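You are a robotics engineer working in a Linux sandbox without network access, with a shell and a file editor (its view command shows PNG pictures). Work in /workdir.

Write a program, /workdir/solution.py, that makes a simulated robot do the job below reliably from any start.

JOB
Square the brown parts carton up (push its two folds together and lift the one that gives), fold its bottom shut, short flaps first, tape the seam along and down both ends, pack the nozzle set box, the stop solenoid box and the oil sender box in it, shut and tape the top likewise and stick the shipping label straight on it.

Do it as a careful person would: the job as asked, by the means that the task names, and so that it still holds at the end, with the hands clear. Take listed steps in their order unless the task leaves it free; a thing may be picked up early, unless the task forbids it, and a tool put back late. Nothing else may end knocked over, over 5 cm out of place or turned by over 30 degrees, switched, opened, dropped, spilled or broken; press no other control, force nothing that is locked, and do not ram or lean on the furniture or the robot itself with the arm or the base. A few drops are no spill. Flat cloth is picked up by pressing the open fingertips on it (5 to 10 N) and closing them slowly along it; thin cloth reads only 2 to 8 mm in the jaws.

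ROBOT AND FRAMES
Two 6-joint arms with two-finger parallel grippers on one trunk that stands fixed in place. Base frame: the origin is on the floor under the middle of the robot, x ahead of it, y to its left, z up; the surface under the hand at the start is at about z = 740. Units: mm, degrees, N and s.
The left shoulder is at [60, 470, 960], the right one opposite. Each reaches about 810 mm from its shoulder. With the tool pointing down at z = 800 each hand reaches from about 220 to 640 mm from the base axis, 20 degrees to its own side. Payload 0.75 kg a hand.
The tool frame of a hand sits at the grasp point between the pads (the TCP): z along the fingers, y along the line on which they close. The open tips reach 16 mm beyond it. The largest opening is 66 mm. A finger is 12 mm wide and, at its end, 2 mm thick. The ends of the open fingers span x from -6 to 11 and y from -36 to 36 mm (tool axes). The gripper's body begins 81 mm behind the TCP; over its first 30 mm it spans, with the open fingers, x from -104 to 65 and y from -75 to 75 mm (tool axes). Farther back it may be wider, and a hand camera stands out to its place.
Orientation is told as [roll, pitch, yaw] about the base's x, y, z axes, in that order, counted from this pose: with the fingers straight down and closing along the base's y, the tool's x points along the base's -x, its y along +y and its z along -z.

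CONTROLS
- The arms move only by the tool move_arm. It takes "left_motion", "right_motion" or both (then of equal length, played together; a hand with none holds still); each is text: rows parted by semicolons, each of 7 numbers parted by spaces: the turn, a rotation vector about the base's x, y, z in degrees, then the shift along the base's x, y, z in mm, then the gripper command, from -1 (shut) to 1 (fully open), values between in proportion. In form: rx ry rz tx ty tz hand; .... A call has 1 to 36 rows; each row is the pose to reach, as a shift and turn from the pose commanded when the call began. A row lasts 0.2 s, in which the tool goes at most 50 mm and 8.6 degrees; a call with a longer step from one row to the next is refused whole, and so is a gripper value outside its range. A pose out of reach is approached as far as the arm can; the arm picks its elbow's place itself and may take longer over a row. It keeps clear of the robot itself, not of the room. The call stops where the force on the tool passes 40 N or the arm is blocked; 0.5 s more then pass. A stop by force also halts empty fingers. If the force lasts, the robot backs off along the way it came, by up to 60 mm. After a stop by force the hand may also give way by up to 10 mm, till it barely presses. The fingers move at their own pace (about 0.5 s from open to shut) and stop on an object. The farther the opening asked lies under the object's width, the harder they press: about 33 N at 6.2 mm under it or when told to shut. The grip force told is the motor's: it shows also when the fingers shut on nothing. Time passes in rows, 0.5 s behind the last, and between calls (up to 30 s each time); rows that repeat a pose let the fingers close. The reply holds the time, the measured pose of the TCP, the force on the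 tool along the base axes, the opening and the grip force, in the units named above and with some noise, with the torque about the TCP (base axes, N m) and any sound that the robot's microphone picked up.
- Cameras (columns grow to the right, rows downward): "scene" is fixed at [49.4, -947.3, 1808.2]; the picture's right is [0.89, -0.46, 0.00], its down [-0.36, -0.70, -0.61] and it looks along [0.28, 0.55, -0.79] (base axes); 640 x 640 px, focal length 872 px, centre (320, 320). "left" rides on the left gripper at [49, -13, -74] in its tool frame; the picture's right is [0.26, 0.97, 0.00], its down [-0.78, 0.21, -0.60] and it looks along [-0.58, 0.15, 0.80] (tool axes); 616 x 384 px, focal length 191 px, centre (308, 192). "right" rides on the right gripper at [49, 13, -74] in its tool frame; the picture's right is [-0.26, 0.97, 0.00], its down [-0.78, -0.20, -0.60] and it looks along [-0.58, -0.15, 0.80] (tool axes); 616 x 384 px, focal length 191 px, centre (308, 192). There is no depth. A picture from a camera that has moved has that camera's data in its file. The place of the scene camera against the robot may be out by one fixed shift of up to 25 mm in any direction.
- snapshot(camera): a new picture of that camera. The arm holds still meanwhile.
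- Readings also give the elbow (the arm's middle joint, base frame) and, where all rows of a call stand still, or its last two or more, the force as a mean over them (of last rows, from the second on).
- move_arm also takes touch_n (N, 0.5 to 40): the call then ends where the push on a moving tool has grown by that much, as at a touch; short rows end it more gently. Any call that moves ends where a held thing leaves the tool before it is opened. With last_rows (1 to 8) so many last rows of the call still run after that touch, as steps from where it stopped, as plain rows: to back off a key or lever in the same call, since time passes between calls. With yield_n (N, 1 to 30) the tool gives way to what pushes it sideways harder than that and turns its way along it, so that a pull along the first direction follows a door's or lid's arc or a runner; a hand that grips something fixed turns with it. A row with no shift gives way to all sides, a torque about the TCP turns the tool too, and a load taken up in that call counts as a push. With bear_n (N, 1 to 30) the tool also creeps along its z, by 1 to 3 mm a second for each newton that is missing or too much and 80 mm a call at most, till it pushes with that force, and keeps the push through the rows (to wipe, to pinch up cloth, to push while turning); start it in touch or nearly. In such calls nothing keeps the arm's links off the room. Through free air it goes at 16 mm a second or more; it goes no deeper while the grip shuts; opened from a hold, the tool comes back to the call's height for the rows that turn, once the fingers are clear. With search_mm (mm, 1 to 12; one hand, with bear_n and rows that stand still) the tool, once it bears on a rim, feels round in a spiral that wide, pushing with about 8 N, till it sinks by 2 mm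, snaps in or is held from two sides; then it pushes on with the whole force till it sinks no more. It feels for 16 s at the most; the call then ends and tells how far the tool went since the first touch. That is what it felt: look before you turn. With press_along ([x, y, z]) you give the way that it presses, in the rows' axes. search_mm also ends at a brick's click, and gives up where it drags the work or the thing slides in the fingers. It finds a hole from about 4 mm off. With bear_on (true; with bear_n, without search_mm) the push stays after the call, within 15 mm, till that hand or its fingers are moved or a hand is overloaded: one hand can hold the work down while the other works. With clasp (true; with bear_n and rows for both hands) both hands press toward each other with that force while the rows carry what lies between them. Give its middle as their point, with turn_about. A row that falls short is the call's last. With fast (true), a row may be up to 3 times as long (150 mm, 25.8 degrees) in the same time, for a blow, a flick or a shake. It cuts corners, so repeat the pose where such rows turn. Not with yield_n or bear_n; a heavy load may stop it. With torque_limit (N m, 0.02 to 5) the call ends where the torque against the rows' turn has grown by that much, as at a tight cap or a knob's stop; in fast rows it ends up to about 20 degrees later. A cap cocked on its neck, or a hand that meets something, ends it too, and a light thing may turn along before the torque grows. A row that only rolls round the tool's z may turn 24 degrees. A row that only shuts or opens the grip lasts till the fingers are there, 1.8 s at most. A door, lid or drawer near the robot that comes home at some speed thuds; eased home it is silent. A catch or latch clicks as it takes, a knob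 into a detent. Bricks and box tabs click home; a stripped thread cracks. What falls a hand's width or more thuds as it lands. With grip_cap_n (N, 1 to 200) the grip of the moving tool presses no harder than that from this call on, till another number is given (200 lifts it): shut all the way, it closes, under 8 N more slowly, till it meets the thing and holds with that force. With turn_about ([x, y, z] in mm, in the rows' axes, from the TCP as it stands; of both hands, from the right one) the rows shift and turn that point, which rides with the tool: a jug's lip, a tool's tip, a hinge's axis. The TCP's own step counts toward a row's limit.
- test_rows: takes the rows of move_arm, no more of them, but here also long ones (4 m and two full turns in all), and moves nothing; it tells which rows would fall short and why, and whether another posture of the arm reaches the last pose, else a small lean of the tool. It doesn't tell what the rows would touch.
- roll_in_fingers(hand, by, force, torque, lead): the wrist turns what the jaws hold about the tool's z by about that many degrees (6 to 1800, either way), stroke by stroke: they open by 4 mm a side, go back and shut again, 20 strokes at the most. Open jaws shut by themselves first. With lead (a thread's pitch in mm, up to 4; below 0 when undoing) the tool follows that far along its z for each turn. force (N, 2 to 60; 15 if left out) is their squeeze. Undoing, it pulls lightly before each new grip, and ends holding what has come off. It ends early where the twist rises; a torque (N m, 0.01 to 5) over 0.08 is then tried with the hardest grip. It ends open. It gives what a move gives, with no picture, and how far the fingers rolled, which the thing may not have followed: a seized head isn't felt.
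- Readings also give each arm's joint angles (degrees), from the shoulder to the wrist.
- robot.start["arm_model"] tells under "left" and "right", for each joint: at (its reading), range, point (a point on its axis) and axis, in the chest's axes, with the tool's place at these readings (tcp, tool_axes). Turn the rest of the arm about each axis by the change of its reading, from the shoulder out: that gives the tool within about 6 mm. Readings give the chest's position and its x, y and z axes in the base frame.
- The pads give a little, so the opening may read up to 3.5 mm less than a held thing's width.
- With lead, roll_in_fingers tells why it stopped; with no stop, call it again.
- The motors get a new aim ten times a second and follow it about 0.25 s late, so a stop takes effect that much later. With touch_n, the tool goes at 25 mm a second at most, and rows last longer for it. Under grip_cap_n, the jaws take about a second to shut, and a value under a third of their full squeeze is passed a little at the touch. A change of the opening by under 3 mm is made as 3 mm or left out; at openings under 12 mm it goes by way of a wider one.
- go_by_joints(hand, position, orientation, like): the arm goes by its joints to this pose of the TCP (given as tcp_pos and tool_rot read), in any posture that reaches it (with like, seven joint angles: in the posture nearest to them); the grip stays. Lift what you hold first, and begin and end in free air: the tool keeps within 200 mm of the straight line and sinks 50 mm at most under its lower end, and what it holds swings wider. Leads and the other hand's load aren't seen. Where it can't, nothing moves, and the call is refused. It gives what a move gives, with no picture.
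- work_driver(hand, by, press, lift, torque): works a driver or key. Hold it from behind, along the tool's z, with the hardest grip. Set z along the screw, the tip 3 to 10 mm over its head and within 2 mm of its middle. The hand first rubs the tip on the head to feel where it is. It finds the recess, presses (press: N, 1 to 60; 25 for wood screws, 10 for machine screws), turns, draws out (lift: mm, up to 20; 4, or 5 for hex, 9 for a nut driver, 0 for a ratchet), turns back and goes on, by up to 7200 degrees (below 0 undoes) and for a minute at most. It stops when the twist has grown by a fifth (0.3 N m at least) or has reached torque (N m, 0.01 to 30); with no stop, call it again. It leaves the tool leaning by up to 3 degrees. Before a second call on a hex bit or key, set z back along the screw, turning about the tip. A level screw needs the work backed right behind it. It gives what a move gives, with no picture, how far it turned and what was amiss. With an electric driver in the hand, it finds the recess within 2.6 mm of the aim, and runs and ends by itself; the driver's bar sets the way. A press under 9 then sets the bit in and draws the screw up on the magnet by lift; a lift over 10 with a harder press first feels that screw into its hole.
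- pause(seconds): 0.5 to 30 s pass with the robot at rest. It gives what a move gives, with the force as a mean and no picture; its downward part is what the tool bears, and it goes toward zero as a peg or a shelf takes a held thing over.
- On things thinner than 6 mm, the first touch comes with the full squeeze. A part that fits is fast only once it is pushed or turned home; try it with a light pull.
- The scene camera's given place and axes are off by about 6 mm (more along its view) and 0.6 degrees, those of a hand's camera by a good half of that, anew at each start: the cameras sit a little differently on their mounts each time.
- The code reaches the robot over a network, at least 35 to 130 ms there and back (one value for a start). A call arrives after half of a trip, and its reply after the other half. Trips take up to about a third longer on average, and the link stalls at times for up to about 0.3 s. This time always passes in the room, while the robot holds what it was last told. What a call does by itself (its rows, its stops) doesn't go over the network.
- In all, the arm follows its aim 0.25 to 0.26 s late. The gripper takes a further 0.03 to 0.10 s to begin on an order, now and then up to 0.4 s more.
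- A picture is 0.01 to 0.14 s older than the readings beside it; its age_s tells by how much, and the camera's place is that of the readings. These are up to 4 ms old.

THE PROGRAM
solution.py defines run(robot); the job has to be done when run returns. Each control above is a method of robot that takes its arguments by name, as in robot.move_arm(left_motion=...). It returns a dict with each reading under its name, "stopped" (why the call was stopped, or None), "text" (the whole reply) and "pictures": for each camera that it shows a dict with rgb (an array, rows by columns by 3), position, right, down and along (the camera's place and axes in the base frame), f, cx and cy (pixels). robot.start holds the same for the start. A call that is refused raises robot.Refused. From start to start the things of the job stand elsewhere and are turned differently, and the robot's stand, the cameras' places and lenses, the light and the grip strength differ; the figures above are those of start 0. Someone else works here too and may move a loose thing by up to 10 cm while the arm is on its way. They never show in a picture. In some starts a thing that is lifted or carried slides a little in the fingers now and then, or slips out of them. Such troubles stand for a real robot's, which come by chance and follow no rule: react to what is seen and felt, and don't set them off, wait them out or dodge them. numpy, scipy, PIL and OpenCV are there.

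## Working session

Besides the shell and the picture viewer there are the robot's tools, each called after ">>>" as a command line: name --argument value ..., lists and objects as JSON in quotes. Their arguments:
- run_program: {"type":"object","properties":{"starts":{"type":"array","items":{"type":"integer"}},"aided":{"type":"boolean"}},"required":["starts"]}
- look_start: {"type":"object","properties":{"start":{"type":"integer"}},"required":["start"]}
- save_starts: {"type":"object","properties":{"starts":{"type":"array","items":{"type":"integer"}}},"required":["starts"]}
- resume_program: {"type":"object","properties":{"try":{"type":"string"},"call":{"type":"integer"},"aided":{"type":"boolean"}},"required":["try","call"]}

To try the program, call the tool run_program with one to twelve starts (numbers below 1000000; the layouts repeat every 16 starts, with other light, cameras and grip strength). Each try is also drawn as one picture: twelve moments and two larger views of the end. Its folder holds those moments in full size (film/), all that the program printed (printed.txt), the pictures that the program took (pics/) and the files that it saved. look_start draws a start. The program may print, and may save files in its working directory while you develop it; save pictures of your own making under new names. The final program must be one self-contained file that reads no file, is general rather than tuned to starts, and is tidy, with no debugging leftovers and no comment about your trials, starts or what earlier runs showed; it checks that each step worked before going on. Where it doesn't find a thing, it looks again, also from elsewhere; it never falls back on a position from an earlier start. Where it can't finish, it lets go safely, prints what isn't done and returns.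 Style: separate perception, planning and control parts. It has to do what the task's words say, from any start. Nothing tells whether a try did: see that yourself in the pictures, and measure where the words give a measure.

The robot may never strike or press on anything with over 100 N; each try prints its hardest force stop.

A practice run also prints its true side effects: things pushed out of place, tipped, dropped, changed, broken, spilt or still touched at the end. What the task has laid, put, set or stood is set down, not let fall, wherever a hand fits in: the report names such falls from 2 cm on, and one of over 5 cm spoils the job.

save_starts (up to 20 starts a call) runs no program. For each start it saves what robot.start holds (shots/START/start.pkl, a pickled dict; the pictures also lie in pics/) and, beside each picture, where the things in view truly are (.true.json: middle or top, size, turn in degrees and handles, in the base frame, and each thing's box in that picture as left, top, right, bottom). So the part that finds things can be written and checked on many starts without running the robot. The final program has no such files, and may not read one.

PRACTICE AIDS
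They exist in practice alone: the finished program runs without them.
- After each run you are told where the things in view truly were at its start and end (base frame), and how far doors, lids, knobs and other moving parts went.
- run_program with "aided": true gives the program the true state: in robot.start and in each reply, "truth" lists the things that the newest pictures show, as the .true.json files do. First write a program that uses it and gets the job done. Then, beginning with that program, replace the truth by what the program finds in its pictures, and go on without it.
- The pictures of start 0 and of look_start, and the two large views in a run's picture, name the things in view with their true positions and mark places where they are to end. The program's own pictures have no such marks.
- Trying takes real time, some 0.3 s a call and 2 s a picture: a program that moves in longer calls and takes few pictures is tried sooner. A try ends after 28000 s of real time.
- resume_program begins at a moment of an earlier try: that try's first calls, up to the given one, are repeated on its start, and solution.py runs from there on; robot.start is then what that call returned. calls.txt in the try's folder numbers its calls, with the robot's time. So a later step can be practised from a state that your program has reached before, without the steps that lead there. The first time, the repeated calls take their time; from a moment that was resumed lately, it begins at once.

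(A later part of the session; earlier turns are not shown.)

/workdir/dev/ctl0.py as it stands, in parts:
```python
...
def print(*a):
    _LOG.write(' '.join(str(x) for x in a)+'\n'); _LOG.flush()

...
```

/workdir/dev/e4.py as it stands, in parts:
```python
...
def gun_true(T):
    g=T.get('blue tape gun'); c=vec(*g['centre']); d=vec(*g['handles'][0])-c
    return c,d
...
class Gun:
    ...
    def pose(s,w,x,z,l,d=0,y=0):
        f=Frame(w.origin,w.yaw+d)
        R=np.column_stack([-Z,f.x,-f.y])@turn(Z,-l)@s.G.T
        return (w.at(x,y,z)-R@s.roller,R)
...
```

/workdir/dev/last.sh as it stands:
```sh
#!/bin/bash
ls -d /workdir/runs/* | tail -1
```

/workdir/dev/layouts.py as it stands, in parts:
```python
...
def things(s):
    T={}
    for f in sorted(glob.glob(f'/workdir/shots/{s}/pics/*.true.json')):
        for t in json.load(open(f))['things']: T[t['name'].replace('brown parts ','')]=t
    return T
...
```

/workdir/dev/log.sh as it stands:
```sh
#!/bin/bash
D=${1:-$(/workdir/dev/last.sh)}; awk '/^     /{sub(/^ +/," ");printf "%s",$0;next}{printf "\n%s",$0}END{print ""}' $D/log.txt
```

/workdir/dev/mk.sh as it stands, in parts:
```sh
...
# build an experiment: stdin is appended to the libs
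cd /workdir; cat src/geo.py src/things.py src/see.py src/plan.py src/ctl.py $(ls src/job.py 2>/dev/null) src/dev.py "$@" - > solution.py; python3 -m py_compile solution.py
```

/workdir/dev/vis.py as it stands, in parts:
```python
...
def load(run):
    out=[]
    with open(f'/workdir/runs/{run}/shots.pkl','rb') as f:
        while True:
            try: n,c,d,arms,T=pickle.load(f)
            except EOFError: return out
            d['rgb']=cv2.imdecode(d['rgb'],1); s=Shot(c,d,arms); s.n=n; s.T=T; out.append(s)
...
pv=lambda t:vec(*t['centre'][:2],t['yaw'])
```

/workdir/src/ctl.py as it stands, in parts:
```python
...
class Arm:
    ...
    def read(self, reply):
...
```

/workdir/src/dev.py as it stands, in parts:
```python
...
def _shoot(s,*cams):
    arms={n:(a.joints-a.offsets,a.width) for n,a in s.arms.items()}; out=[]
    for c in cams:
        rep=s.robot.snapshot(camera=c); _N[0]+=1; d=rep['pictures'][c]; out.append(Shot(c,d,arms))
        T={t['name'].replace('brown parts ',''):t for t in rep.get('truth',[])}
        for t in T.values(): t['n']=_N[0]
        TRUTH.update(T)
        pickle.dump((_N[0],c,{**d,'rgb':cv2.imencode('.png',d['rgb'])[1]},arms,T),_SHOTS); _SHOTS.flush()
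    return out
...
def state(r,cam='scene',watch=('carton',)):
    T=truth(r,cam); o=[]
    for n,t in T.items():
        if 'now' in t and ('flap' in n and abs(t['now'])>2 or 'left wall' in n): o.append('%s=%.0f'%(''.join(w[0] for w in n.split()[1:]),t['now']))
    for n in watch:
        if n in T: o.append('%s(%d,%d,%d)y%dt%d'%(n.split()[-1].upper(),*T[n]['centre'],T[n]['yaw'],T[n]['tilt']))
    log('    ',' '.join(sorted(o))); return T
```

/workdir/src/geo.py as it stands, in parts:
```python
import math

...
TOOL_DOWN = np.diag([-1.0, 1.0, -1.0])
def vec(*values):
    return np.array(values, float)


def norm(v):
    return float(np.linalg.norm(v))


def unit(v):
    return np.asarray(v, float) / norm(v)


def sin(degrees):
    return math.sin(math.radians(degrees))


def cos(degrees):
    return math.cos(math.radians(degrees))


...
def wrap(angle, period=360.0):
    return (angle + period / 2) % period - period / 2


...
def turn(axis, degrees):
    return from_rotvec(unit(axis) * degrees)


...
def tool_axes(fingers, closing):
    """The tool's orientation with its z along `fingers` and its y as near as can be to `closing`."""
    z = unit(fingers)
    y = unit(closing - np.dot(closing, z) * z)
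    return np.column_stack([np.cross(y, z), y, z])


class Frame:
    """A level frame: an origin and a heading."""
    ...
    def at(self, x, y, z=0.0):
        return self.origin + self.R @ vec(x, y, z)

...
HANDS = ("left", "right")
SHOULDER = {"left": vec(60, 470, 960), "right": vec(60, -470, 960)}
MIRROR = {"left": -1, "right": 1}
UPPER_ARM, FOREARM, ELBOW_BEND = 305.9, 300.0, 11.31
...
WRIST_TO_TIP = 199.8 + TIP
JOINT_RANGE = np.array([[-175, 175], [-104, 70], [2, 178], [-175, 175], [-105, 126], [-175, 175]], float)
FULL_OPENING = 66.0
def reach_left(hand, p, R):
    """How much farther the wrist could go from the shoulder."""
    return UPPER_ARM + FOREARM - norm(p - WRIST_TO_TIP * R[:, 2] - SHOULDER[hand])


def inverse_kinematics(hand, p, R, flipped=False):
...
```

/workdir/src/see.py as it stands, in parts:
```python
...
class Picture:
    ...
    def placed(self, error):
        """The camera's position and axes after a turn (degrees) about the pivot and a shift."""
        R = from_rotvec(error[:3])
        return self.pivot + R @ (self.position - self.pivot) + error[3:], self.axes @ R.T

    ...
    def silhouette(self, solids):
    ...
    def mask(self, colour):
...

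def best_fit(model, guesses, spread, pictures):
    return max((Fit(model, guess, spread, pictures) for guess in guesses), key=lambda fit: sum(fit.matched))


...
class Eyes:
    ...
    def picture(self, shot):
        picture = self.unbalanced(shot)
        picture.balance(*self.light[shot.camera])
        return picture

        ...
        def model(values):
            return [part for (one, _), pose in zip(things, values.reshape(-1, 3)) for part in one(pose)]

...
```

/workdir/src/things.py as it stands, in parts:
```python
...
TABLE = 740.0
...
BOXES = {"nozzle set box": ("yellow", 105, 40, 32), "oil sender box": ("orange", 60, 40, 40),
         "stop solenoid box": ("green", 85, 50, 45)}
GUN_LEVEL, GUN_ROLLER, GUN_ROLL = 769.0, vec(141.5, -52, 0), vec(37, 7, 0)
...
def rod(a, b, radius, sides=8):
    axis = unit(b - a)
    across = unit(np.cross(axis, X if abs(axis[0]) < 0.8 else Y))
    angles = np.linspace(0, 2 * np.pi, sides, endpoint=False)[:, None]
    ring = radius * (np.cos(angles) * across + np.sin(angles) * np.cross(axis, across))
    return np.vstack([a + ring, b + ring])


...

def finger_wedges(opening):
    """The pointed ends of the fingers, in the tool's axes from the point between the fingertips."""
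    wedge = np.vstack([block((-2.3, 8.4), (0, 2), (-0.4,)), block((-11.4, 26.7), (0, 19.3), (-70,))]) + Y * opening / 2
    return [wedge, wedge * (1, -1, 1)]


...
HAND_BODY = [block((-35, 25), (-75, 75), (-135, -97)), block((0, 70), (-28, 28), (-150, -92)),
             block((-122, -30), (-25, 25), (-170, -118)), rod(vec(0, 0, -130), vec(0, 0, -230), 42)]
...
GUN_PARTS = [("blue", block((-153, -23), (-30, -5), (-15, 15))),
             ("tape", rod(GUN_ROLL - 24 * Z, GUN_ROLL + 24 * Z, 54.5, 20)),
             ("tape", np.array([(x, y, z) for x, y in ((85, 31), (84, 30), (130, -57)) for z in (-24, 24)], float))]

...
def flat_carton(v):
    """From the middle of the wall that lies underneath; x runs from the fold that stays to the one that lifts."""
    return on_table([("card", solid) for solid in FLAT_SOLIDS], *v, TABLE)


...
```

```bash
cd /workdir; dev/log.sh runs/067_start2 | tail -9 | cut -c1-220; for r in 028 029 030 031; do d=$(ls -d runs/${r}* | head -1); echo "### $d"; awk '/^def run/{f=1} f' $d/solution.py | cut -c1-260; done
```

```text
  IKWARN#41 left [ 60.  61.  11.  13.  89. 146.] -16
  IKWARN#42 left [ 60.  64.  11.  12.  86. 145.] -6
#43  |l p341,-130,916 e-15,16,19 F-4,2,11 w50 |r p346,-256,902 e1,1,5 F-0,2,13 w50 CARTON(356,-130,792)y-6t90 bbf=90 fbf=90 ftf=8 lw=88 rbf=92
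  IKWARN#44 left [ 60.  66.  11.  13.  85. 145.] -20
#45 (-35, 35) |l p353,-102,912 e-9,-7,30 F1,-10,11 w49 |r p344,-305,888 e5,3,6 F3,5,2 w50 CARTON(363,-137,792)y-8t90 bbf=90 btf=-39 fbf=90 ftf=-19 lw=88 rbf=92
#47 (-48, 10) |l p361,-88,901 e-2,-6,44 F0,-1,16 w49 |r p342,-321,859 e4,-0,2 F2,2,8 w50 CARTON(368,-141,792)y-9t90 bbf=90 btf=-75 ftf=-36 lbf=92 lw=88 rbf=92
#49 (-48, -5) |l p364,-78,837 e1,4,-5 F-3,4,1 w50 |r p342,-324,842 e4,-3,0 F2,-2,8 w50 CARTON(375,-154,792)y-12t90 bbf=90 btf=-98 fbf=90 ftf=-30 lw=88 rbf=92
#51 (-45, -15) |l p364,-84,832 e1,1,-0 F-5,7,1 w50 |r p343,-320,835 e5,-2,3 F-1,-5,12 w50 CARTON(376,-152,792)y-12t90 bbf=90 btf=-112 fbf=90 ftf=-30 lw=88 rbf=92
  IKWARN#52 left [ 58.  56.  24.  14.  82. 142.] 4 CARTON(379,-149,792)y-13t90 bbf=90 btf=-56 fbf=90 ftf=-30 lw=88 rbf=92
### runs/028_start2
def run(robot):
    r=Rig(robot); r.right.opening=0
    q=Frame((390,-56,740),-87); R0=tool_axes(q.y,-Z); Rp=lambda d:turn(-q.x,d)@R0
    tp=lambda p,R:(p+16*R[:,2],R)
    w=Frame((350,-20,912),-70); R2=turn(Z,-70)@TOOL_DOWN
    r.move(right=[tp(q.at(15,-54,200),R0),tp(q.at(15,-40,270),Rp(35)),tp(q.at(15,0,270),Rp(90)),tp(w.at(-15,-72,60),R2)],step=25,swing=6); show(r)
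    r.move(right=tp(w.at(-15,-72,-2),R2),step=5,dwell=2); show(r)
    r.move(right=(None,None,33),dwell=3); r.move(right=tp(w.at(-15,-72,140),R2),free=True); T=state(r)
    w=true_frame(r,910,T); log(w.origin,w.yaw)
    r.travel(right=pusher(w,w.x,102,-25,105,12,50),left=pusher(w,-w.x,102,-25,105,12,50)); show(r)
    both(r,w,w.x,102,[(-22,45)],12,50); show(r)
    for pts in ([(0,45)],[(14,45)],[(30,35)],[(40,10)],[(36,-12)],[(30,-34)]):
        both(r,w,w.x,102,pts,12,50,step=6); show(r); state(r)
    both(r,w,w.x,102,[(30,20),(20,110)],12,50,step=20); state(r)
### runs/029_start2
def run(robot):
    r=Rig(robot); r.right.opening=0
    q=Frame((390,-56,740),-87); R0=tool_axes(q.y,-Z); Rp=lambda d:turn(-q.x,d)@R0
    tp=lambda p,R:(p+16*R[:,2],R)
    w=Frame((360,-70,912),-70); R2=turn(Z,-70)@TOOL_DOWN
    r.move(right=[tp(q.at(15,-54,200),R0),tp(q.at(15,-40,270),Rp(35)),tp(q.at(15,0,270),Rp(90)),tp(w.at(-15,-72,60),R2)],step=25,swing=6); show(r)
    r.move(right=tp(w.at(-15,-72,-2),R2),step=5,dwell=2); show(r)
    r.move(right=(None,None,33),dwell=3); r.move(right=tp(w.at(-15,-72,140),R2),free=True); T=state(r)
    w=true_frame(r,910,T); log(w.origin,w.yaw)
    r.travel(right=pusher(w,w.x,102,-25,105,12,50),left=pusher(w,-w.x,102,-25,105,12,50)); show(r)
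    both(r,w,w.x,102,[(-22,45)],12,50); show(r)
    for pts in ([(0,45)],[(14,45)],[(30,35)],[(40,10)],[(36,-12)],[(30,-34)]):
        both(r,w,w.x,102,pts,12,50,step=6); show(r); state(r)
    both(r,w,w.x,102,[(30,20),(20,110)],12,50,step=20); state(r)
### runs/030_start2
def run(robot):
    r=Rig(robot); w=Frame((354.5,-57.5,910),-65)
    r.move(right=pusher(w,w.x,102,40,70,0,30),left=pusher(w,-w.x,102,40,70,0,30),free=True)
    for pts in ([(45,10)],[(47,-8)],[(47,-15)],[(46,-22)],[(44,-30)]):
        ok=both(r,w,w.x,102,pts,0,30,step=6); show(r); state(r)
        if not ok: break
    both(r,w,w.x,102,[(45,60)],0,30,step=20); state(r)
    robot.pause(seconds=5); state(r)
    both(r,w,w.x,102,[(45,10),(47,-14)],0,30,step=6); state(r)
    robot.pause(seconds=20); state(r)
    both(r,w,w.x,102,[(45,60)],0,30,step=20); state(r)
    robot.pause(seconds=20); state(r)
### runs/031_start2
def run(robot):
    r=Rig(robot); w=Frame((354,-58.5,910),-65.5)
    D=lambda f:f.R@TOOL_DOWN
    r.move(right=(w.at(0,-40,100),None),left=(w.at(-150,0,120),None),free=True)
    r.travel(right=(w.at(0,-72,100),D(w),40),left=(vec(300,200,1020),turn(Z,-30)@TOOL_DOWN,66))
    r.move(right=(w.at(0,-72,35),D(w),40),step=15,free=True); r.move(right=(None,None,0),dwell=3)
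    F=[Frame(w.origin+(vec(345,-70,910)-w.origin)*k,w.yaw+(-30-w.yaw)*k) for k in np.linspace(0,1,6)]
    r.move(right=[(f.at(0,-72,37),D(f)) for f in F],step=10,swing=4); show(r)
    r.move(right=(None,None,40),dwell=3); r.move(right=(F[-1].at(0,-72,100),None),free=True)
    w=true_frame(r,910,state(r)); log(w.origin,w.yaw)
    def P(sg,s_,h,t=0): 
        R=tool_axes(-sg*w.y*sin(t)-Z*cos(t),w.x*sg)
        return (w.at(0,sg*(72-s_),h),R,50)
    log([ (inverse_kinematics(h,*P(sg,-25,95)[:2]).round(),reach_left(h,*P(sg,-25,95)[:2])) for h,sg in (('left',1),('right',-1))])
    r.travel(left=P(1,-25,95),right=P(-1,-25,95))
    r.move(left=P(1,-25,50,12),right=P(-1,-25,50,12),free=True)
    for s_,h in ((0,50),(12,50),(24,45),(35,30),(42,15),(45,0)):
        ok=r.move(left=P(1,s_,h,12),right=P(-1,s_,h,12),step=6); show(r); state(r)
        if not ok: break
    r.move(left=P(1,30,80,12),right=P(-1,30,80,12),step=15); state(r)
```

```bash
cd /workdir; cat runs/020_start2/printed.txt | cut -c1-110 | tail -32; for r in 032 033 034 035 036; do d=$(ls -d runs/${r}* | head -1); echo "### $d"; awk '/^def run/{f=1} f' $d/solution.py | cut -c1-230 | head -20; done | head -70
```

```text
### runs/032_start2
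def run(robot):
    r=Rig(robot); w=Frame((354,-58.5,910),-65.5)
    D=lambda f:f.R@TOOL_DOWN
    r.move(right=(w.at(0,-40,100),None),left=(w.at(-150,0,120),None),free=True)
    r.travel(right=(w.at(0,-72,100),D(w),40),left=(vec(300,200,1020),turn(Z,-30)@TOOL_DOWN,66))
    r.move(right=(w.at(0,-72,35),D(w),40),step=15,free=True); r.move(right=(None,None,0),dwell=3)
    F=[Frame(w.origin+(vec(360,-50,910)-w.origin)*k,w.yaw+(-12-w.yaw)*k) for k in np.linspace(0,1,6)]
    r.move(right=[(f.at(0,-72,37),D(f)) for f in F],step=10,swing=4); show(r)
    r.move(right=(None,None,40),dwell=3); r.move(right=(F[-1].at(0,-72,100),None),free=True)
    w=true_frame(r,910,state(r)); log(w.origin,w.yaw)
    r.travel(left=pusher(w,w.y,72,-25,95,15,50),right=pusher(w,-w.y,72,-25,95,15,50))
    both(r,w,-w.y,72,[(-25,50)],15,50,free=True)
    for s_,h in ((0,50),(12,50),(24,45),(35,30),(42,15),(45,0)):
        ok=both(r,w,-w.y,72,[(s_,h)],18,50,step=6); show(r); state(r)
        if not ok: break
    both(r,w,-w.y,72,[(30,80)],18,50,step=15); state(r)
### runs/033_start2
def run(robot):
    r=Rig(robot); w=Frame((354,-58.5,910),-65.5)
    def P(sg,s_,h,t=10):
        R=tool_axes(-sg*w.x*sin(t)-Z*cos(t),-w.x)
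        return (w.at(sg*(102-s_),12,h),R,0)
    r.move(right=(w.at(130,0,110),None),left=(w.at(-150,0,110),None),free=True)
    r.travel(left=P(-1,25,100,20),right=P(1,25,100,20))
    r.move(left=P(-1,28,30,15),right=P(1,28,30,15),free=True); show(r)
    for s_,h in ((30,0),(28,-12),(25,-22),(22,-30),(18,-36),(12,-38)):
        ok=r.move(left=P(-1,s_,h),right=P(1,s_,h),step=6); show(r); state(r)
        if not ok: break
    r.move(left=[P(-1,25,-15),P(-1,25,100,15)],right=[P(1,25,-15),P(1,25,100,15)],step=15); state(r)
### runs/034_start2
def run(robot):
    r=Rig(robot); w=Frame((353,-56,910),-66)
    D=lambda f:f.R@TOOL_DOWN
    r.travel(right=(w.at(0,-72,100),D(w),40),left=(vec(300,200,1020),turn(Z,-30)@TOOL_DOWN,66))
    r.move(right=(w.at(0,-72,35),D(w),40),step=15,free=True); r.move(right=(None,None,0),dwell=3)
    F=[Frame(w.origin+(vec(360,-50,910)-w.origin)*k,w.yaw+(-12-w.yaw)*k) for k in np.linspace(0,1,6)]
    r.move(right=[(f.at(0,-72,37),D(f)) for f in F],step=10,swing=4); show(r)
    r.move(right=(None,None,40),dwell=3); r.move(right=(F[-1].at(0,-72,100),None),free=True)
    w=true_frame(r,910,state(r)); log(w.origin,w.yaw)
    r.travel(left=pusher(w,w.y,72,-25,95,15,50),right=pusher(w,-w.y,72,-25,95,15,50))
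    both(r,w,-w.y,72,[(-25,50)],15,50,free=True)
    for s_,h in ((0,50),(12,50),(24,45),(35,30),(42,15),(45,0)):
        ok=both(r,w,-w.y,72,[(s_,h)],18,50,step=6); show(r); state(r)
        if not ok: break
    both(r,w,-w.y,72,[(30,80)],18,50,step=15); state(r)
### runs/035_start2
def run(robot):
    r=Rig(robot); w=Frame((354,-58.5,910),-65.5)
    def P(sg,s_,h,g,t=0):
        R=tool_axes(-sg*w.x*sin(t)-Z*cos(t),-w.x)
        return (w.at(sg*(102-s_),12,h),R,g)
    B=lambda *a,**k: r.move(left=P(-1,*a),right=P(1,*a),**k)
    r.move(right=(w.at(130,0,110),None),left=(w.at(-150,0,110),None),free=True)
    r.travel(left=P(-1,10,100,60,5),right=P(1,10,100,60,5))
    B(10,35,60,free=True); show(r)
    B(10,-25,60,step=8); show(r); state(r)
    for g in (40,26,18,12,6,0):
        B(max(3,g/2-12),-25,g,dwell=2); show(r); state(r)
        B(8,-10,56,dwell=2); B(8,15,56); state(r); B(8,-25,56,step=10)
    B(10,100,56,step=15); state(r)
### runs/036_start2
def run(robot):
    r=Rig(robot); w=Frame((354,-62,910),-65)
    D=lambda f:f.R@TOOL_DOWN
    r.travel(right=(w.at(0,-72,100),D(w),40),left=(vec(300,200,1020),turn(Z,-30)@TOOL_DOWN,66))
    r.move(right=(w.at(0,-72,35),D(w),40),step=15,free=True); r.move(right=(None,None,0),dwell=3)
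    F=[Frame(w.origin+(vec(360,-50,910)-w.origin)*k,w.yaw+(-15-w.yaw)*k) for k in np.linspace(0,1,6)]
    r.move(right=[(f.at(0,-72,37),D(f)) for f in F],step=10,swing=4); show(r)
    r.move(right=(None,None,40),dwell=3); r.move(right=(F[-1].at(0,-72,100),None),free=True)
```

```bash
cd /workdir; cat > /tmp/d5.py <<'EOF'
exec(open('/workdir/dev/vis.py').read())
LAY=json.load(open('/workdir/dev/lay.json'))
for st in range(16):
    L=LAY.setdefault(str(st),{})
    for f in glob.glob(f'/workdir/shots/{st}/**/*.true.json',recursive=True):
        d=json.load(open(f)); d=d if isinstance(d,list) else [v for v in d.values() if isinstance(v,list)][0]
        for t in d:
            n=t['name'].replace('brown parts ','')
            if 'carton ' not in n and n not in L: L[n]=pv(t).tolist()
    if st==2: L.setdefault('blue tape gun',[398,-516,29])
    if st==15: L.setdefault('blue tape gun',[392,-684,6])
    print(st,len(L),' '.join('%s(%d,%d,%d)'%(n[:3],*L[n]) for n in sorted(L)))
json.dump(LAY,open('/workdir/dev/lay.json','w'))
EOF
python3 /tmp/d5.py
```

```text
0 6 blu(451,-584,-2) car(366,-256,-79) noz(282,13,-82) oil(370,155,-25) shi(541,13,-116) sto(376,9,-95)
1 7 blu(494,-511,-10) car(470,-94,-68) lab(550,197,-91) noz(361,281,-170) oil(544,86,-159) shi(517,198,-91) sto(346,110,-40)
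2 7 blu(398,-516,29) car(390,-63,-94) lab(477,245,-58) noz(224,260,66) oil(335,281,-20) shi(449,228,-58) sto(317,104,-113)
3 7 blu(439,-383,-1) car(437,-37,-67) lab(601,233,-113) noz(332,293,116) oil(577,84,177) shi(570,246,-113) sto(436,280,-118)
4 7 blu(498,-456,-12) car(409,-169,12) lab(615,231,-80) noz(404,92,170) oil(361,333,-40) shi(583,225,-80) sto(458,175,10)
5 6 car(382,-45,-88) lab(517,250,-80) noz(345,104,-179) oil(303,340,41) shi(485,244,-80) sto(615,76,-102)
6 6 car(398,-123,-105) lab(500,195,-125) noz(276,141,88) oil(361,153,-84) shi(472,214,-125) sto(433,67,175)
7 6 car(354,-90,-110) lab(510,249,-107) noz(349,327,-24) oil(450,103,-131) shi(478,259,-107) sto(309,153,-165)
8 8 blu(458,-514,10) car(405,-137,-68) lab(586,161,-80) lea(787,-248,-91) noz(410,57,6) oil(438,201,-141) shi(554,155,-80) sto(544,20,-85)
9 7 blu(473,-486,-13) car(313,-139,-71) lab(561,190,-70) noz(322,168,-15) oil(416,75,-97) shi(530,179,-70) sto(381,261,-81)
10 7 blu(429,-536,-2) car(415,-198,-91) lab(516,132,-56) noz(314,136,-58) oil(564,-2,101) shi(488,113,-56) sto(366,9,155)
11 7 blu(409,-612,0) car(395,-170,-96) lab(526,120,-82) noz(367,68,111) oil(401,187,-180) shi(493,115,-82) sto(570,-69,-95)
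12 7 blu(448,-523,31) car(381,-182,-68) lab(491,105,-100) noz(333,160,102) oil(544,-42,93) shi(458,111,-100) sto(358,10,-140)
13 7 blu(431,-341,-10) car(337,-33,-20) lab(414,249,-98) noz(323,403,137) oil(401,122,15) shi(382,253,-98) sto(543,161,-83)
14 7 blu(469,-552,17) car(485,-197,-71) lab(463,155,-108) noz(360,-23,-163) oil(333,110,-141) shi(432,165,-108) sto(532,26,-20)
15 7 blu(392,-684,6) car(409,-259,-85) lab(556,22,-91) noz(376,8,160) oil(360,147,133) shi(523,23,-91) sto(298,-121,-98)
```

```bash
cd /workdir; for r in 029 030 032 033 034 035 036; do d=$(ls -d runs/${r}* | head -1); echo "### $d"; dev/log.sh $d | grep -o -E '(lbf|rbf|fbf|bbf)=-?[0-9]+|^#[0-9]+|CARTON\S+' | tr '\n' ' ' | sed 's/CARTON//g' | cut -c1-900; echo; done
```

```text
### runs/029_start2
#2 #3 (424,-29,861)y114t90 #7 #8 #9 (424,-27,861)y114t90 lbf=10 rbf=12 #11 (423,-28,861)y115t90 lbf=23 rbf=27 #13 (423,-27,861)y115t90 lbf=43 rbf=47 #15 (421,-27,861)y115t90 lbf=76 rbf=78 #17 (418,-26,861)y115t90 lbf=106 rbf=106 #19 (419,-27,861)y115t90 lbf=102 rbf=112 (420,-28,861)y115t90 lbf=56 rbf=59 

### runs/030_start2
#2 (420,-28,861)y115t90 lbf=82 rbf=79 #4 (420,-28,861)y115t90 lbf=107 rbf=97 #6 (421,-28,861)y115t90 lbf=117 rbf=105 #8 (422,-27,861)y115t90 lbf=119 rbf=106 #10 (422,-26,861)y115t90 lbf=120 rbf=106 (418,-26,861)y114t90 lbf=67 rbf=60 (418,-26,861)y114t90 lbf=67 rbf=60 (419,-26,861)y114t90 lbf=115 rbf=99 (420,-26,861)y114t90 lbf=116 rbf=100 (419,-28,861)y114t90 lbf=68 rbf=60 (419,-28,861)y114t90 lbf=68 rbf=60 

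### runs/032_start2
#5 (375,17,861)y171t90 lbf=68 rbf=60 #11 (377,21,861)y170t90 bbf=6 fbf=6 lbf=68 rbf=60 #13 (380,21,862)y170t90 bbf=6 fbf=6 lbf=68 rbf=60 #15 (383,25,861)y171t90 bbf=6 fbf=5 lbf=68 rbf=60 #17 (384,32,861)y171t90 bbf=6 fbf=5 lbf=68 rbf=60 #19 (389,33,861)y171t90 bbf=2 fbf=3 lbf=68 rbf=60 (389,28,861)y165t90 lbf=68 rbf=60 

### runs/033_start2
#3 #4 (419,-28,861)y114t90 lbf=88 rbf=91 #6 (420,-28,861)y114t90 lbf=108 rbf=112 #8 (420,-28,861)y114t90 lbf=125 rbf=128 #10 (420,-28,861)y114t90 lbf=136 rbf=141 #12 (419,-28,861)y114t90 lbf=146 rbf=146 #14 (418,-26,861)y114t90 lbf=146 rbf=145 (418,-26,861)y114t90 lbf=82 rbf=80 

### runs/034_start2
#4 (379,20,861)y171t90 lbf=81 rbf=80 #10 (380,21,861)y171t90 bbf=10 fbf=9 lbf=81 rbf=80 #12 (380,22,861)y170t90 bbf=20 fbf=18 lbf=81 rbf=81 #14 (380,24,861)y170t90 bbf=22 fbf=22 lbf=82 rbf=81 #16 (381,29,861)y170t90 bbf=25 fbf=25 lbf=83 rbf=83 #18 (377,28,861)y170t90 bbf=36 fbf=31 lbf=86 rbf=85 (376,25,861)y171t90 bbf=18 fbf=17 lbf=82 rbf=80 

### runs/035_start2
#3 #4 (420,-28,861)y114t90 lbf=120 rbf=122 #6 (420,-27,861)y114t90 lbf=130 rbf=130 (420,-27,861)y114t90 lbf=72 rbf=76 #12 (419,-28,861)y114t90 lbf=139 rbf=143 (419,-27,861)y114t90 lbf=76 rbf=77 #18 (419,-28,862)y114t90 lbf=148 rbf=156 (418,-28,861)y115t90 lbf=82 rbf=84 #24 (421,-31,862)y116t90 lbf=142 rbf=149 (421,-31,861)y116t90 lbf=82 rbf=85 #30 (423,-33,862)y116t90 lbf=170 rbf=172 (418,-33,861)y115t90 lbf=100 rbf=101 #36 (420,-33,862)y116t90 lbf=172 rbf=172 (420,-34,861)y116t90 lbf=104 rbf=105 (420,-34,861)y115t90 lbf=95 rbf=96 

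### runs/036_start2
#4 (381,15,861)y168t90 lbf=95 rbf=95 #10 (381,13,861)y167t90 bbf=26 fbf=14 lbf=95 rbf=95 #12 (381,11,861)y167t90 bbf=40 fbf=26 lbf=95 rbf=95 #14 (381,12,861)y167t90 bbf=56 fbf=46 lbf=95 rbf=95 #16 (381,14,861)y167t90 bbf=72 fbf=73 lbf=95 rbf=95 #18 (381,13,861)y167t90 bbf=90 fbf=90 lbf=95 rbf=95 #20 (381,15,861)y167t90 bbf=90 fbf=90 lbf=95 rbf=95 (375,14,861)y168t90 bbf=47 fbf=48 lbf=95 rbf=95 
```

```bash
cd /workdir; python3 - <<'EOF'
import json
L=json.load(open('dev/lay.json'))
for k,g in {'5':[450,-396,-1],'6':[447,-496,-9],'7':[451,-397,9]}.items(): L[k]['blue tape gun']=g
json.dump(L,open('dev/lay.json','w'))
s=open('src/things.py').read()
s=s.replace('''("tape", rod(GUN_ROLL - 24 * Z''','''("card", rod(GUN_ROLL - 24 * Z''').replace('''("tape", np.array([(x, y, z) for x, y in ((85''','''("card", np.array([(x, y, z) for x, y in ((85''')
s=s.replace('''def finger_wedges(opening):''','''def filled(solids):
    """Points spread through convex solids."""
    clouds = []
    for solid in solids:
        a, b = np.triu_indices(len(solid), 1)
        clouds += [solid] + [solid[a] + share * (solid[b] - solid[a]) for share in (0.25, 0.5, 0.75)]
    points = np.vstack(clouds)
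    return points[np.unique(np.round(points / 8), axis=0, return_index=True)[1]]


def finger_wedges(opening):''')
open('src/things.py','w').write(s)
s=open('src/see.py').read()
s=s.replace('''def best_fit(model, guesses, spread, pictures):''','''def search(model, guess, steps, pictures, colour="card"):
    """The parameters near a guess at which a model's silhouette covers most of a colour and least else."""
    gains = [(2 * picture.mask(colour) - 1) * (1 - picture.hidden) for picture in pictures]

    def score(values):
        solids = [solid for _, solid in model(values)]
        return sum(cv2.mean(gain, mask)[0] * cv2.countNonZero(mask) for gain, mask in
                   zip(gains, (picture.silhouette(solids) for picture in pictures)))

    best = score(guess), vec(*guess)
    for scale in (1, 1, 1, 0.5, 0.5, 0.25):
        for change in np.diag(steps)[np.nonzero(steps)] * scale:
            best = max(best, *((score(best[1] + sign * change), best[1] + sign * change) for sign in (1, -1)),
                       key=lambda pair: pair[0])
    return best[1]


def best_fit(model, guesses, spread, pictures):''')
open('src/see.py','w').write(s)
EOF
cat > src/plan.py <<'EOF'


# ======================================================================================
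# Planning: reach and room
# ======================================================================================

CARTON, GUN, LABEL = "carton", "tape gun", "label"
HAND_POINTS = filled(HAND_BODY)
FINGER_POINTS = filled(finger_wedges(0)[:1])


def facing(bearing, pitch=0.0):
    """The tool pointing down, pitched forward along a bearing."""
    return turn(Z, bearing) @ turn(Y, -pitch) @ TOOL_DOWN


def within_reach(hand, p, R, spare=25.0):
    short = spare - reach_left(hand, p, R)
    return p + max(short, 0) * unit(SHOULDER[hand] + WRIST_TO_TIP * R[:, 2] - p)


def raised(hand, pose, level):
    """The pose brought up to a level, and in towards the shoulder if it would be out of reach there."""
    p, R = vec(*pose[0][:2], max(level, pose[0][2])), pose[1]
    wrist = p - WRIST_TO_TIP * R[:, 2] - SHOULDER[hand]
    spare = math.sqrt((UPPER_ARM + FOREARM - 15) ** 2 - wrist[2] ** 2) - norm(wrist[:2])
    return (p + min(spare, 0) * unit(wrist * (1, 1, 0)), *pose[1:])


def strain(hand, pose):
    """Zero for a pose that the arm takes with ease; grows towards and beyond its limits."""
    q = inverse_kinematics(hand, *pose[:2])
    beyond = np.maximum(JOINT_RANGE[:, 0] + 12 - q, q - JOINT_RANGE[:, 1] + 12).clip(0).sum()
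    return max(0.0, 25 - reach_left(hand, *pose[:2])) + 2 * beyond + max(0.0, 15 - q[4])


def hand_points(pose):
    finger = FINGER_POINTS + Y * pose[2] / 2
    return placed(np.vstack([HAND_POINTS, finger, finger * (1, -1, 1)]), *pose[:2])


class Obstacle(Frame):
    """An upright block that stands on the table."""

    def __init__(self, pose, xs, ys, top):
        super().__init__((*pose[:2], 0), pose[2])
        self.low, self.high = vec(xs[0], ys[0], 0), vec(xs[1], ys[1], top)

    def distance(self, points):
        local = self.local(points)
        outside = np.maximum(self.low - local, local - self.high)
        return float((np.linalg.norm(outside.clip(0), axis=1) + outside.max(axis=1).clip(None, 0)).min())


ROBOT_STAND = Obstacle((0, 0, 0), (-300, 180), (-900, 900), 820)
BACK_OF_BENCH = Obstacle((0, 0, 0), (690, 1500), (-900, 900), 1100)


def obstacles_of(name, pose):
    if name in BOXES:
        _, length, width, height = BOXES[name]
        return [Obstacle(pose, (-length / 2, length / 2), (-width / 2, width / 2), TABLE + height)]
    if name == GUN:
        return [Obstacle(pose, (-153, -15), (-32, -3), 786), Obstacle(pose, (-18, 92), (-48, 62), 797),
                Obstacle(pose, (85, 156), (-66, 20), 797)]
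    if name == LABEL:
        return [Obstacle(pose, (-27, 93), (-59, 59), 820), Obstacle(pose, (-51, 0), (-32, 32), 820)]
    return [Obstacle(pose, (-99, 241), (-122, 122), TABLE + 12)]


def room_of(poses, *names):
    return [ROBOT_STAND, BACK_OF_BENCH] + [part for name in names for part in obstacles_of(name, poses[name])]


def crowding(points, room, margin=15.0):
    return sum(max(0.0, margin - obstacle.distance(points)) for obstacle in room)


def cheapest(options, *costs):
    """The option with the least sum of costs, and that sum. Later costs are reckoned only where they may matter."""
    best = None, np.inf
    for total, option in sorted(((costs[0](option), option) for option in options), key=lambda pair: pair[0]):
        for cost in costs[1:]:
            total += cost(option) if total < best[1] else 0
        if total < best[1]:
            best = option, total
    return best


def product(*ranges):
    return list(itertools.product(*ranges))


def on_bench(pose, z=TABLE):
    return Frame((*pose[:2], z), pose[2])


# ======================================================================================
# Planning: looking
# ======================================================================================

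def viewpoint(hand, target, bearing, pitch, distance):
    """A pose from which the hand's camera sees the target clear of the fingers."""
    R = facing(bearing, pitch)
    p = vec(*target) - R @ (vec(49, 0, -90) + distance * vec(-sin(13), 0, cos(13)))
    return within_reach(hand, p, R), R, FULL_OPENING


# For each hand: the target's x and y, the bearing, the pitch and the distance.
SURVEY = [((330, 200, 0, 0, 440), (330, -330, 0, 0, 440)),
          ((540, 150, 0, 18, 470), (520, -380, 0, 15, 450)),
          ((400, 100, 45, 10, 400), (420, -380, -50, 10, 400)),
          ((430, 20, -45, 15, 420), (420, -170, 45, 15, 420)),
          ((400, -30, -90, 20, 420), (400, -220, 90, 20, 400)),
          ((420, -100, -75, 42, 520), (420, -120, 70, 40, 500))]


def survey_poses():
    return [{hand: viewpoint(hand, (x, y, TABLE), *rest) for hand, (x, y, *rest) in zip(HANDS, pair)}
            for pair in SURVEY]


def side_views(target, variant=0):
    """Both hands look at a target from their own sides."""
    bearing, pitch, distance = ((65, 30, 400), (40, 30, 400), (85, 42, 430))[variant % 3]
    return {hand: viewpoint(hand, target - MIRROR[hand] * 30 * Y, MIRROR[hand] * bearing, pitch, distance)
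            for hand in HANDS}


# ======================================================================================
# Planning: squaring the carton
# ======================================================================================

def flat_presser(carton):
    """The open right hand, upright on the middle of the flat carton."""
    return carton.at(71, 0, 7), facing(carton.yaw + 90), FULL_OPENING


def fold_pusher(carton, side, u, z, tilt):
    """Shut fingertips against the fold that stays (side -1) or the one that lifts (side 1)."""
    R = tool_axes(-side * carton.x * sin(tilt) - Z * cos(tilt), -side * carton.y)
    return carton.at(u + side * 6 * cos(tilt), 0, z + 6 * sin(tilt)), R, 0


def fold_lifter(carton, angle, squeeze, z):
    """The right fingertips on the lifting fold once the carton has opened to an angle."""
    inward = unit(vec(200 + 140 * cos(angle), 140 * sin(angle)))
    return fold_pusher(carton, 1, 100 + 140 * cos(angle) - squeeze * inward[0],
                       z + 3 + 140 * sin(angle) - squeeze * inward[1], 35)


def fold_notch(carton, angle, squeeze, z, shift=0.0):
    """The half-open right fingers astride the lifted fold."""
    bisector, opening = 90 - angle / 2, 30.0
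    tilt, depth = min(bisector, 55), min(opening / 2 / math.tan(math.radians(angle / 2)), 25)
    R = tool_axes(-carton.x * sin(tilt) - Z * cos(tilt), Z * sin(tilt) - carton.x * cos(tilt))
    return (carton.at(101 + (142 - squeeze) * cos(angle) - depth * sin(bisector) + shift, 0,
                      z + 3 + (142 - squeeze) * sin(angle) - depth * cos(bisector)), R, opening)


def tube_grip(carton, depth, rise=0.0, pitch=0.0, opening=46.0):
    """The right hand level along the lying carton, astride its upper wall, `depth` past the flap's edge."""
    return carton.at(15, depth - 122, 145 + rise), turn(carton.x, -pitch) @ tool_axes(carton.y, -Z), opening


def squaring_poses(carton):
    return [("left", fold_pusher(carton, -1, -115, 0, 22)), ("left", fold_pusher(carton, -1, -98, 0, 35)),
            ("right", fold_pusher(carton, 1, 255, 0, 35)), ("right", fold_notch(carton, 30, 0, 0, 45)),
            ("right", fold_notch(carton, 130, 12, 0)), ("right", flat_presser(carton)),
            ("right", tube_grip(carton, 82)), ("right", tube_grip(carton, -15, 0, 16))]


def flat_points(pose):
    return filled([solid for _, solid in flat_carton(pose)])


def flat_way(start, end, count):
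    """Poses of the flat carton as it is slid and turned about its middle."""
    a, b = (on_bench(pose).at(71, 0) for pose in (start, end))
    middles = [Frame(a + (b - a) * share, start[2] + wrap(end[2] - start[2]) * share)
               for share in np.linspace(0, 1, count + 1)[1:]]
    return [vec(*middle.at(-71, 0)[:2], middle.yaw) for middle in middles]


def squaring_space(start, end):
    return np.vstack([*map(flat_points, flat_way(start, end, 4)),
                      *(hand_points(pose) for _, pose in squaring_poses(on_bench(end)))])


def squaring_place(poses):
    """Where the flat carton is best squared: the boxes can be moved aside, the gun and the feeder stay."""
    start, fixed = poses[CARTON], room_of(poses, GUN, LABEL)
    boxes = room_of(poses, *BOXES)[2:]
    return vec(*cheapest(product((385, 400, 420), range(-220, 11, 15), range(-106, -73, 8)),
                         lambda v: 0.1 * abs(v[0] - 400) + 0.3 * abs(v[2] + 90) + 0.02 * abs(v[1] - start[1]),
                         lambda v: sum(strain(*pose) for pose in squaring_poses(on_bench(v))),
                         lambda v: crowding(squaring_space(start, v), fixed, 20),
                         lambda v: 5 * sum(box.distance(squaring_space(start, v)) < 12 for box in boxes))[0])
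EOF
sed -i 's/^import math$/import itertools\nimport math/' src/geo.py
cat > /tmp/p1.py <<'EOF'
exec(open('/workdir/dev/vis.py').read())
LAY=json.load(open('/workdir/dev/lay.json'))
def lay(k):
    L=LAY[str(k)]; return {CARTON:vec(*L['carton']),GUN:vec(*L['blue tape gun']),LABEL:vec(*L['shipping label'])+(0,0,90),**{n:vec(*L[n]) for n in BOXES}}
if __name__=='__main__':
  print(len(HAND_POINTS),len(FINGER_POINTS))
  for k in range(16):
    P=lay(k); t=time.time(); v=squaring_place(P); sp=squaring_space(P[CARTON],v)
    print(k,P[CARTON],v,[round(strain(*p)) for p in squaring_poses(on_bench(v))],[round(o.distance(sp)) for o in room_of(P,GUN,LABEL,*BOXES)],round(time.time()-t,1))
EOF
python3 /tmp/p1.py
```

```text
528 37
0 [ 366. -256.  -79.] [ 385. -160.  -90.] [0, 0, 0, 0, 0, 0, 0, 0] [20, 164, 40, 16, 82, 24, 21, 21, 58, -15] 1.1
1 [470. -94. -68.] [400. -85. -90.] [0, 0, 0, 0, 0, 0, 0, 0] [20, 53, 26, 31, 103, 34, 38, 114, 25, 3] 0.7
2 [390. -63. -94.] [ 385. -100. -106.] [0, 0, 0, 0, 0, 0, 0, 0] [20, 161, 76, 21, 84, 28, 30, 168, 136, 29] 1.0
3 [437. -37. -67.] [ 385.    5. -106.] [0, 0, 0, 0, 0, 0, 5, 0] [20, 93, 18, 51, 114, 33, 31, 58, 17, 12] 1.1
4 [ 409. -169.   12.] [400.   5. -82.] [0, 0, 0, 0, 0, 0, 0, 0] [20, 38, 60, 22, 120, 74, 73, -14, 66, 17] 1.4
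5 [382. -45. -88.] [385. -70. -90.] [0, 0, 0, 0, 0, 0, 0, 0] [20, 179, 3, 12, 64, 55, 39, 4, 151, 76] 1.2
6 [ 398. -123. -105.] [385. -85. -90.] [0, 0, 0, 0, 0, 0, 0, 0] [20, 157, 21, 16, 80, 19, 45, 40, -1, -9] 1.1
7 [ 354.  -90. -110.] [385. -10. -90.] [0, 0, 0, 0, 0, 0, 0, 0] [2, 183, 18, 9, 63, 20, 12, 74, -14, 13] 1.2
8 [ 405. -137.  -68.] [ 385. -130.  -98.] [0, 0, 0, 0, 0, 0, 0, 0] [20, 112, 24, 23, 102, 64, 62, 7, 71, 14] 1.3
9 [ 313. -139.  -71.] [400. -70. -90.] [0, 0, 0, 0, 0, 0, 0, 0] [12, 168, 18, 20, 90, 45, 22, 7, -15, 56] 1.2
10 [ 415. -198.  -91.] [385. -85. -74.] [0, 1, 0, 0, 0, 0, 0, 0] [20, 78, 89, 12, 58, 23, 19, 7, 40, -24] 1.2
11 [ 395. -170.  -96.] [ 400. -145.  -82.] [0, 0, 0, 0, 0, 0, 0, 0] [20, 114, 85, 19, 60, 26, 21, 7, 79, 22] 1.0
12 [ 381. -182.  -68.] [ 385. -175.  -98.] [5, 2, 0, 0, 0, 0, 0, 0] [20, 130, 23, 6, 43, -3, 16, 69, 20, -1] 1.2
13 [337. -33. -20.] [420. -25. -98.] [0, 0, 0, 0, 0, 0, 0, 0] [18, 77, -1, 7, 58, -18, 42, 161, -8, 24] 1.2
14 [ 485. -197.  -71.] [ 385. -160.  -98.] [0, 0, 0, 0, 0, 0, 0, 0] [20, 60, 43, 25, 88, 18, 51, -10, 51, 25] 1.1
15 [ 409. -259.  -85.] [ 400. -190.  -82.] [0, 0, 0, 0, 0, 0, 0, 0] [20, 114, 115, 37, 74, 41, 21, 7, 74, -6] 1.2
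```

```bash
cd /workdir; cat > /tmp/p2.py <<'EOF'
__name__='x'
exec(open('/tmp/p1.py').read())
for k in (5,7,12,13,10):
    P=lay(k); v=squaring_place(P)
    sets=[flat_points(w) for w in flat_way(P[CARTON],v,4)]+[hand_points(p) for _,p in squaring_poses(on_bench(v))]
    for n in (GUN,LABEL): print(k,v,n,[round(min(o.distance(s) for o in obstacles_of(n,P[n]))) for s in sets], round(min(o.distance(flat_points(P[CARTON])) for o in obstacles_of(n,P[n]))))
c=on_bench((0,0,0))
for _,p in squaring_poses(c)[:4]:
    h=c.local(hand_points(p))
    print([ (z,h[h[:,2]<z][:,0].min().round(),h[h[:,2]<z][:,0].max().round()) for z in (46,57,80) if (h[:,2]<z).any()])
EOF
python3 /tmp/p2.py | sed 's/np.float64//g'
```

```text
5 [385. -70. -90.] tape gun [43, 36, 29, 23, 332, 354, 3, 12, 170, 127, 255, 298] 50
5 [385. -70. -90.] label [136, 143, 149, 156, 51, 39, 491, 494, 266, 253, 274, 351] 128
7 [385. -10. -90.] tape gun [9, 29, 51, 75, 391, 412, 12, 11, 224, 187, 303, 362] 35
7 [385. -10. -90.] label [188, 156, 126, 97, 22, 12, 445, 451, 227, 213, 240, 306] 211
12 [ 385. -175.  -98.] tape gun [24, 26, 12, 6, 321, 342, 15, 29, 178, 141, 284, 347] 26
12 [ 385. -175.  -98.] label [100, 108, 120, 134, 9, -3, 471, 472, 237, 231, 210, 292] 96
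13 [420. -25. -98.] tape gun [15, 28, 20, 8, 317, 339, -1, 10, 158, 113, 237, 279] 63
13 [420. -25. -98.] label [63, 56, 83, 112, -9, -18, 448, 448, 213, 208, 124, 199] 101
10 [385. -85. -74.] tape gun [64, 91, 116, 143, 448, 469, 12, 22, 279, 246, 307, 331] 35
10 [385. -85. -74.] label [117, 78, 42, 19, 21, 20, 358, 364, 164, 139, 206, 291] 152
[(46, (-161.0), (-119.0)), (57, (-161.0), (-119.0)), (80, (-225.0), (-119.0))]
[(46, (-213.0), (-101.0)), (57, (-221.0), (-101.0)), (80, (-238.0), (-101.0))]
[(46, (258.0), (370.0)), (57, (258.0), (378.0)), (80, (258.0), (395.0))]
[(57, (254.0), (254.0)), (80, (254.0), (391.0))]
```

```bash
cd /workdir; python3 - <<'EOF'
s=open('src/plan.py').read()
s=s.replace('''[("left", fold_pusher(carton, -1, -115, 0, 22)), ("left", fold_pusher(carton, -1, -98, 0, 35)),''','''[("left", fold_pusher(carton, -1, -113, 0, 18)), ("left", fold_pusher(carton, -1, -98, 0, 22)),''')
s=s.replace('fold_pusher(carton, 1, 255, 0, 35)','fold_pusher(carton, 1, 253, 0, 35)').replace('fold_notch(carton, 30, 0, 0, 45)','fold_notch(carton, 35, 0, 0, 35)')
s=s.replace('product((385, 400, 420), range(-220, 11, 15), range(-106, -73, 8))','product(range(355, 440, 15), range(-220, 26, 12), range(-114, -49, 8))')
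open('src/plan.py','w').write(s)
EOF
python3 /tmp/p1.py
```

```text
528 37
0 [ 366. -256.  -79.] [ 385. -160.  -90.] [0, 0, 0, 0, 0, 0, 0, 0] [20, 164, 42, 22, 98, 24, 22, 21, 76, -13] 1.6
1 [470. -94. -68.] [400. -88. -90.] [0, 0, 0, 0, 0, 0, 0, 0] [20, 53, 26, 30, 116, 56, 52, 139, 25, 15] 0.0
2 [390. -63. -94.] [ 400.  -88. -106.] [0, 0, 0, 0, 0, 0, 0, 0] [20, 146, 83, 25, 78, 40, 44, 158, 150, 20] 1.3
3 [437. -37. -67.] [385.  20. -98.] [0, 0, 0, 0, 0, 0, 0, 0] [20, 86, 26, 15, 99, 45, 62, 43, 19, 21] 2.9
4 [ 409. -169.   12.] [ 385. -112. -106.] [0, 0, 0, 0, 0, 0, 0, 0] [20, 43, 23, 50, 127, 116, 111, 29, 202, 48] 2.4
5 [382. -45. -88.] [370.   8. -90.] [0, 0, 0, 0, 0, 0, 0, 0] [15, 183, 26, 14, 92, 24, 24, -19, 100, 84] 4.9
6 [ 398. -123. -105.] [385. -76. -90.] [0, 0, 0, 0, 0, 0, 0, 0] [20, 157, 29, 22, 101, 34, 59, 53, 21, -6] 2.4
7 [ 354.  -90. -110.] [385.  -4. -90.] [0, 0, 0, 0, 0, 0, 0, 0] [2, 183, 24, 10, 74, 22, 30, 86, -18, 14] 5.4
8 [ 405. -137.  -68.] [ 385. -136.  -98.] [0, 0, 0, 0, 0, 0, 0, 0] [20, 112, 21, 23, 105, 86, 75, 19, 96, 17] 0.8
9 [ 313. -139.  -71.] [415. -64. -90.] [0, 0, 0, 0, 0, 0, 0, 0] [16, 153, 26, 20, 105, 35, 24, 34, -20, 72] 3.3
10 [ 415. -198.  -91.] [ 400. -100.  -66.] [0, 0, 0, 0, 0, 0, 0, 0] [20, 23, 113, 17, 51, 28, 21, 29, 39, -24] 4.2
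11 [ 395. -170.  -96.] [ 400. -148.  -90.] [0, 0, 0, 0, 0, 0, 0, 0] [20, 165, 77, 18, 84, 29, 20, 17, 105, 19] 0.2
12 [ 381. -182.  -68.] [ 370. -160.  -90.] [0, 0, 0, 0, 0, 0, 0, 0] [15, 127, 18, 11, 54, 23, 30, 64, 33, -2] 4.2
13 [337. -33. -20.] [370.  -4. -58.] [0, 1, 0, 0, 0, 0, 0, 0] [18, 14, 65, 2, 3, 18, 44, 178, -13, 75] 5.9
14 [ 485. -197.  -71.] [ 385. -136.  -90.] [0, 0, 0, 0, 0, 0, 0, 0] [20, 53, 50, 21, 83, 26, 51, -18, 34, 43] 1.9
15 [ 409. -259.  -85.] [ 385. -184.  -82.] [0, 0, 0, 0, 0, 0, 0, 0] [20, 131, 116, 45, 83, 36, 35, 18, 86, -15] 2.9
```

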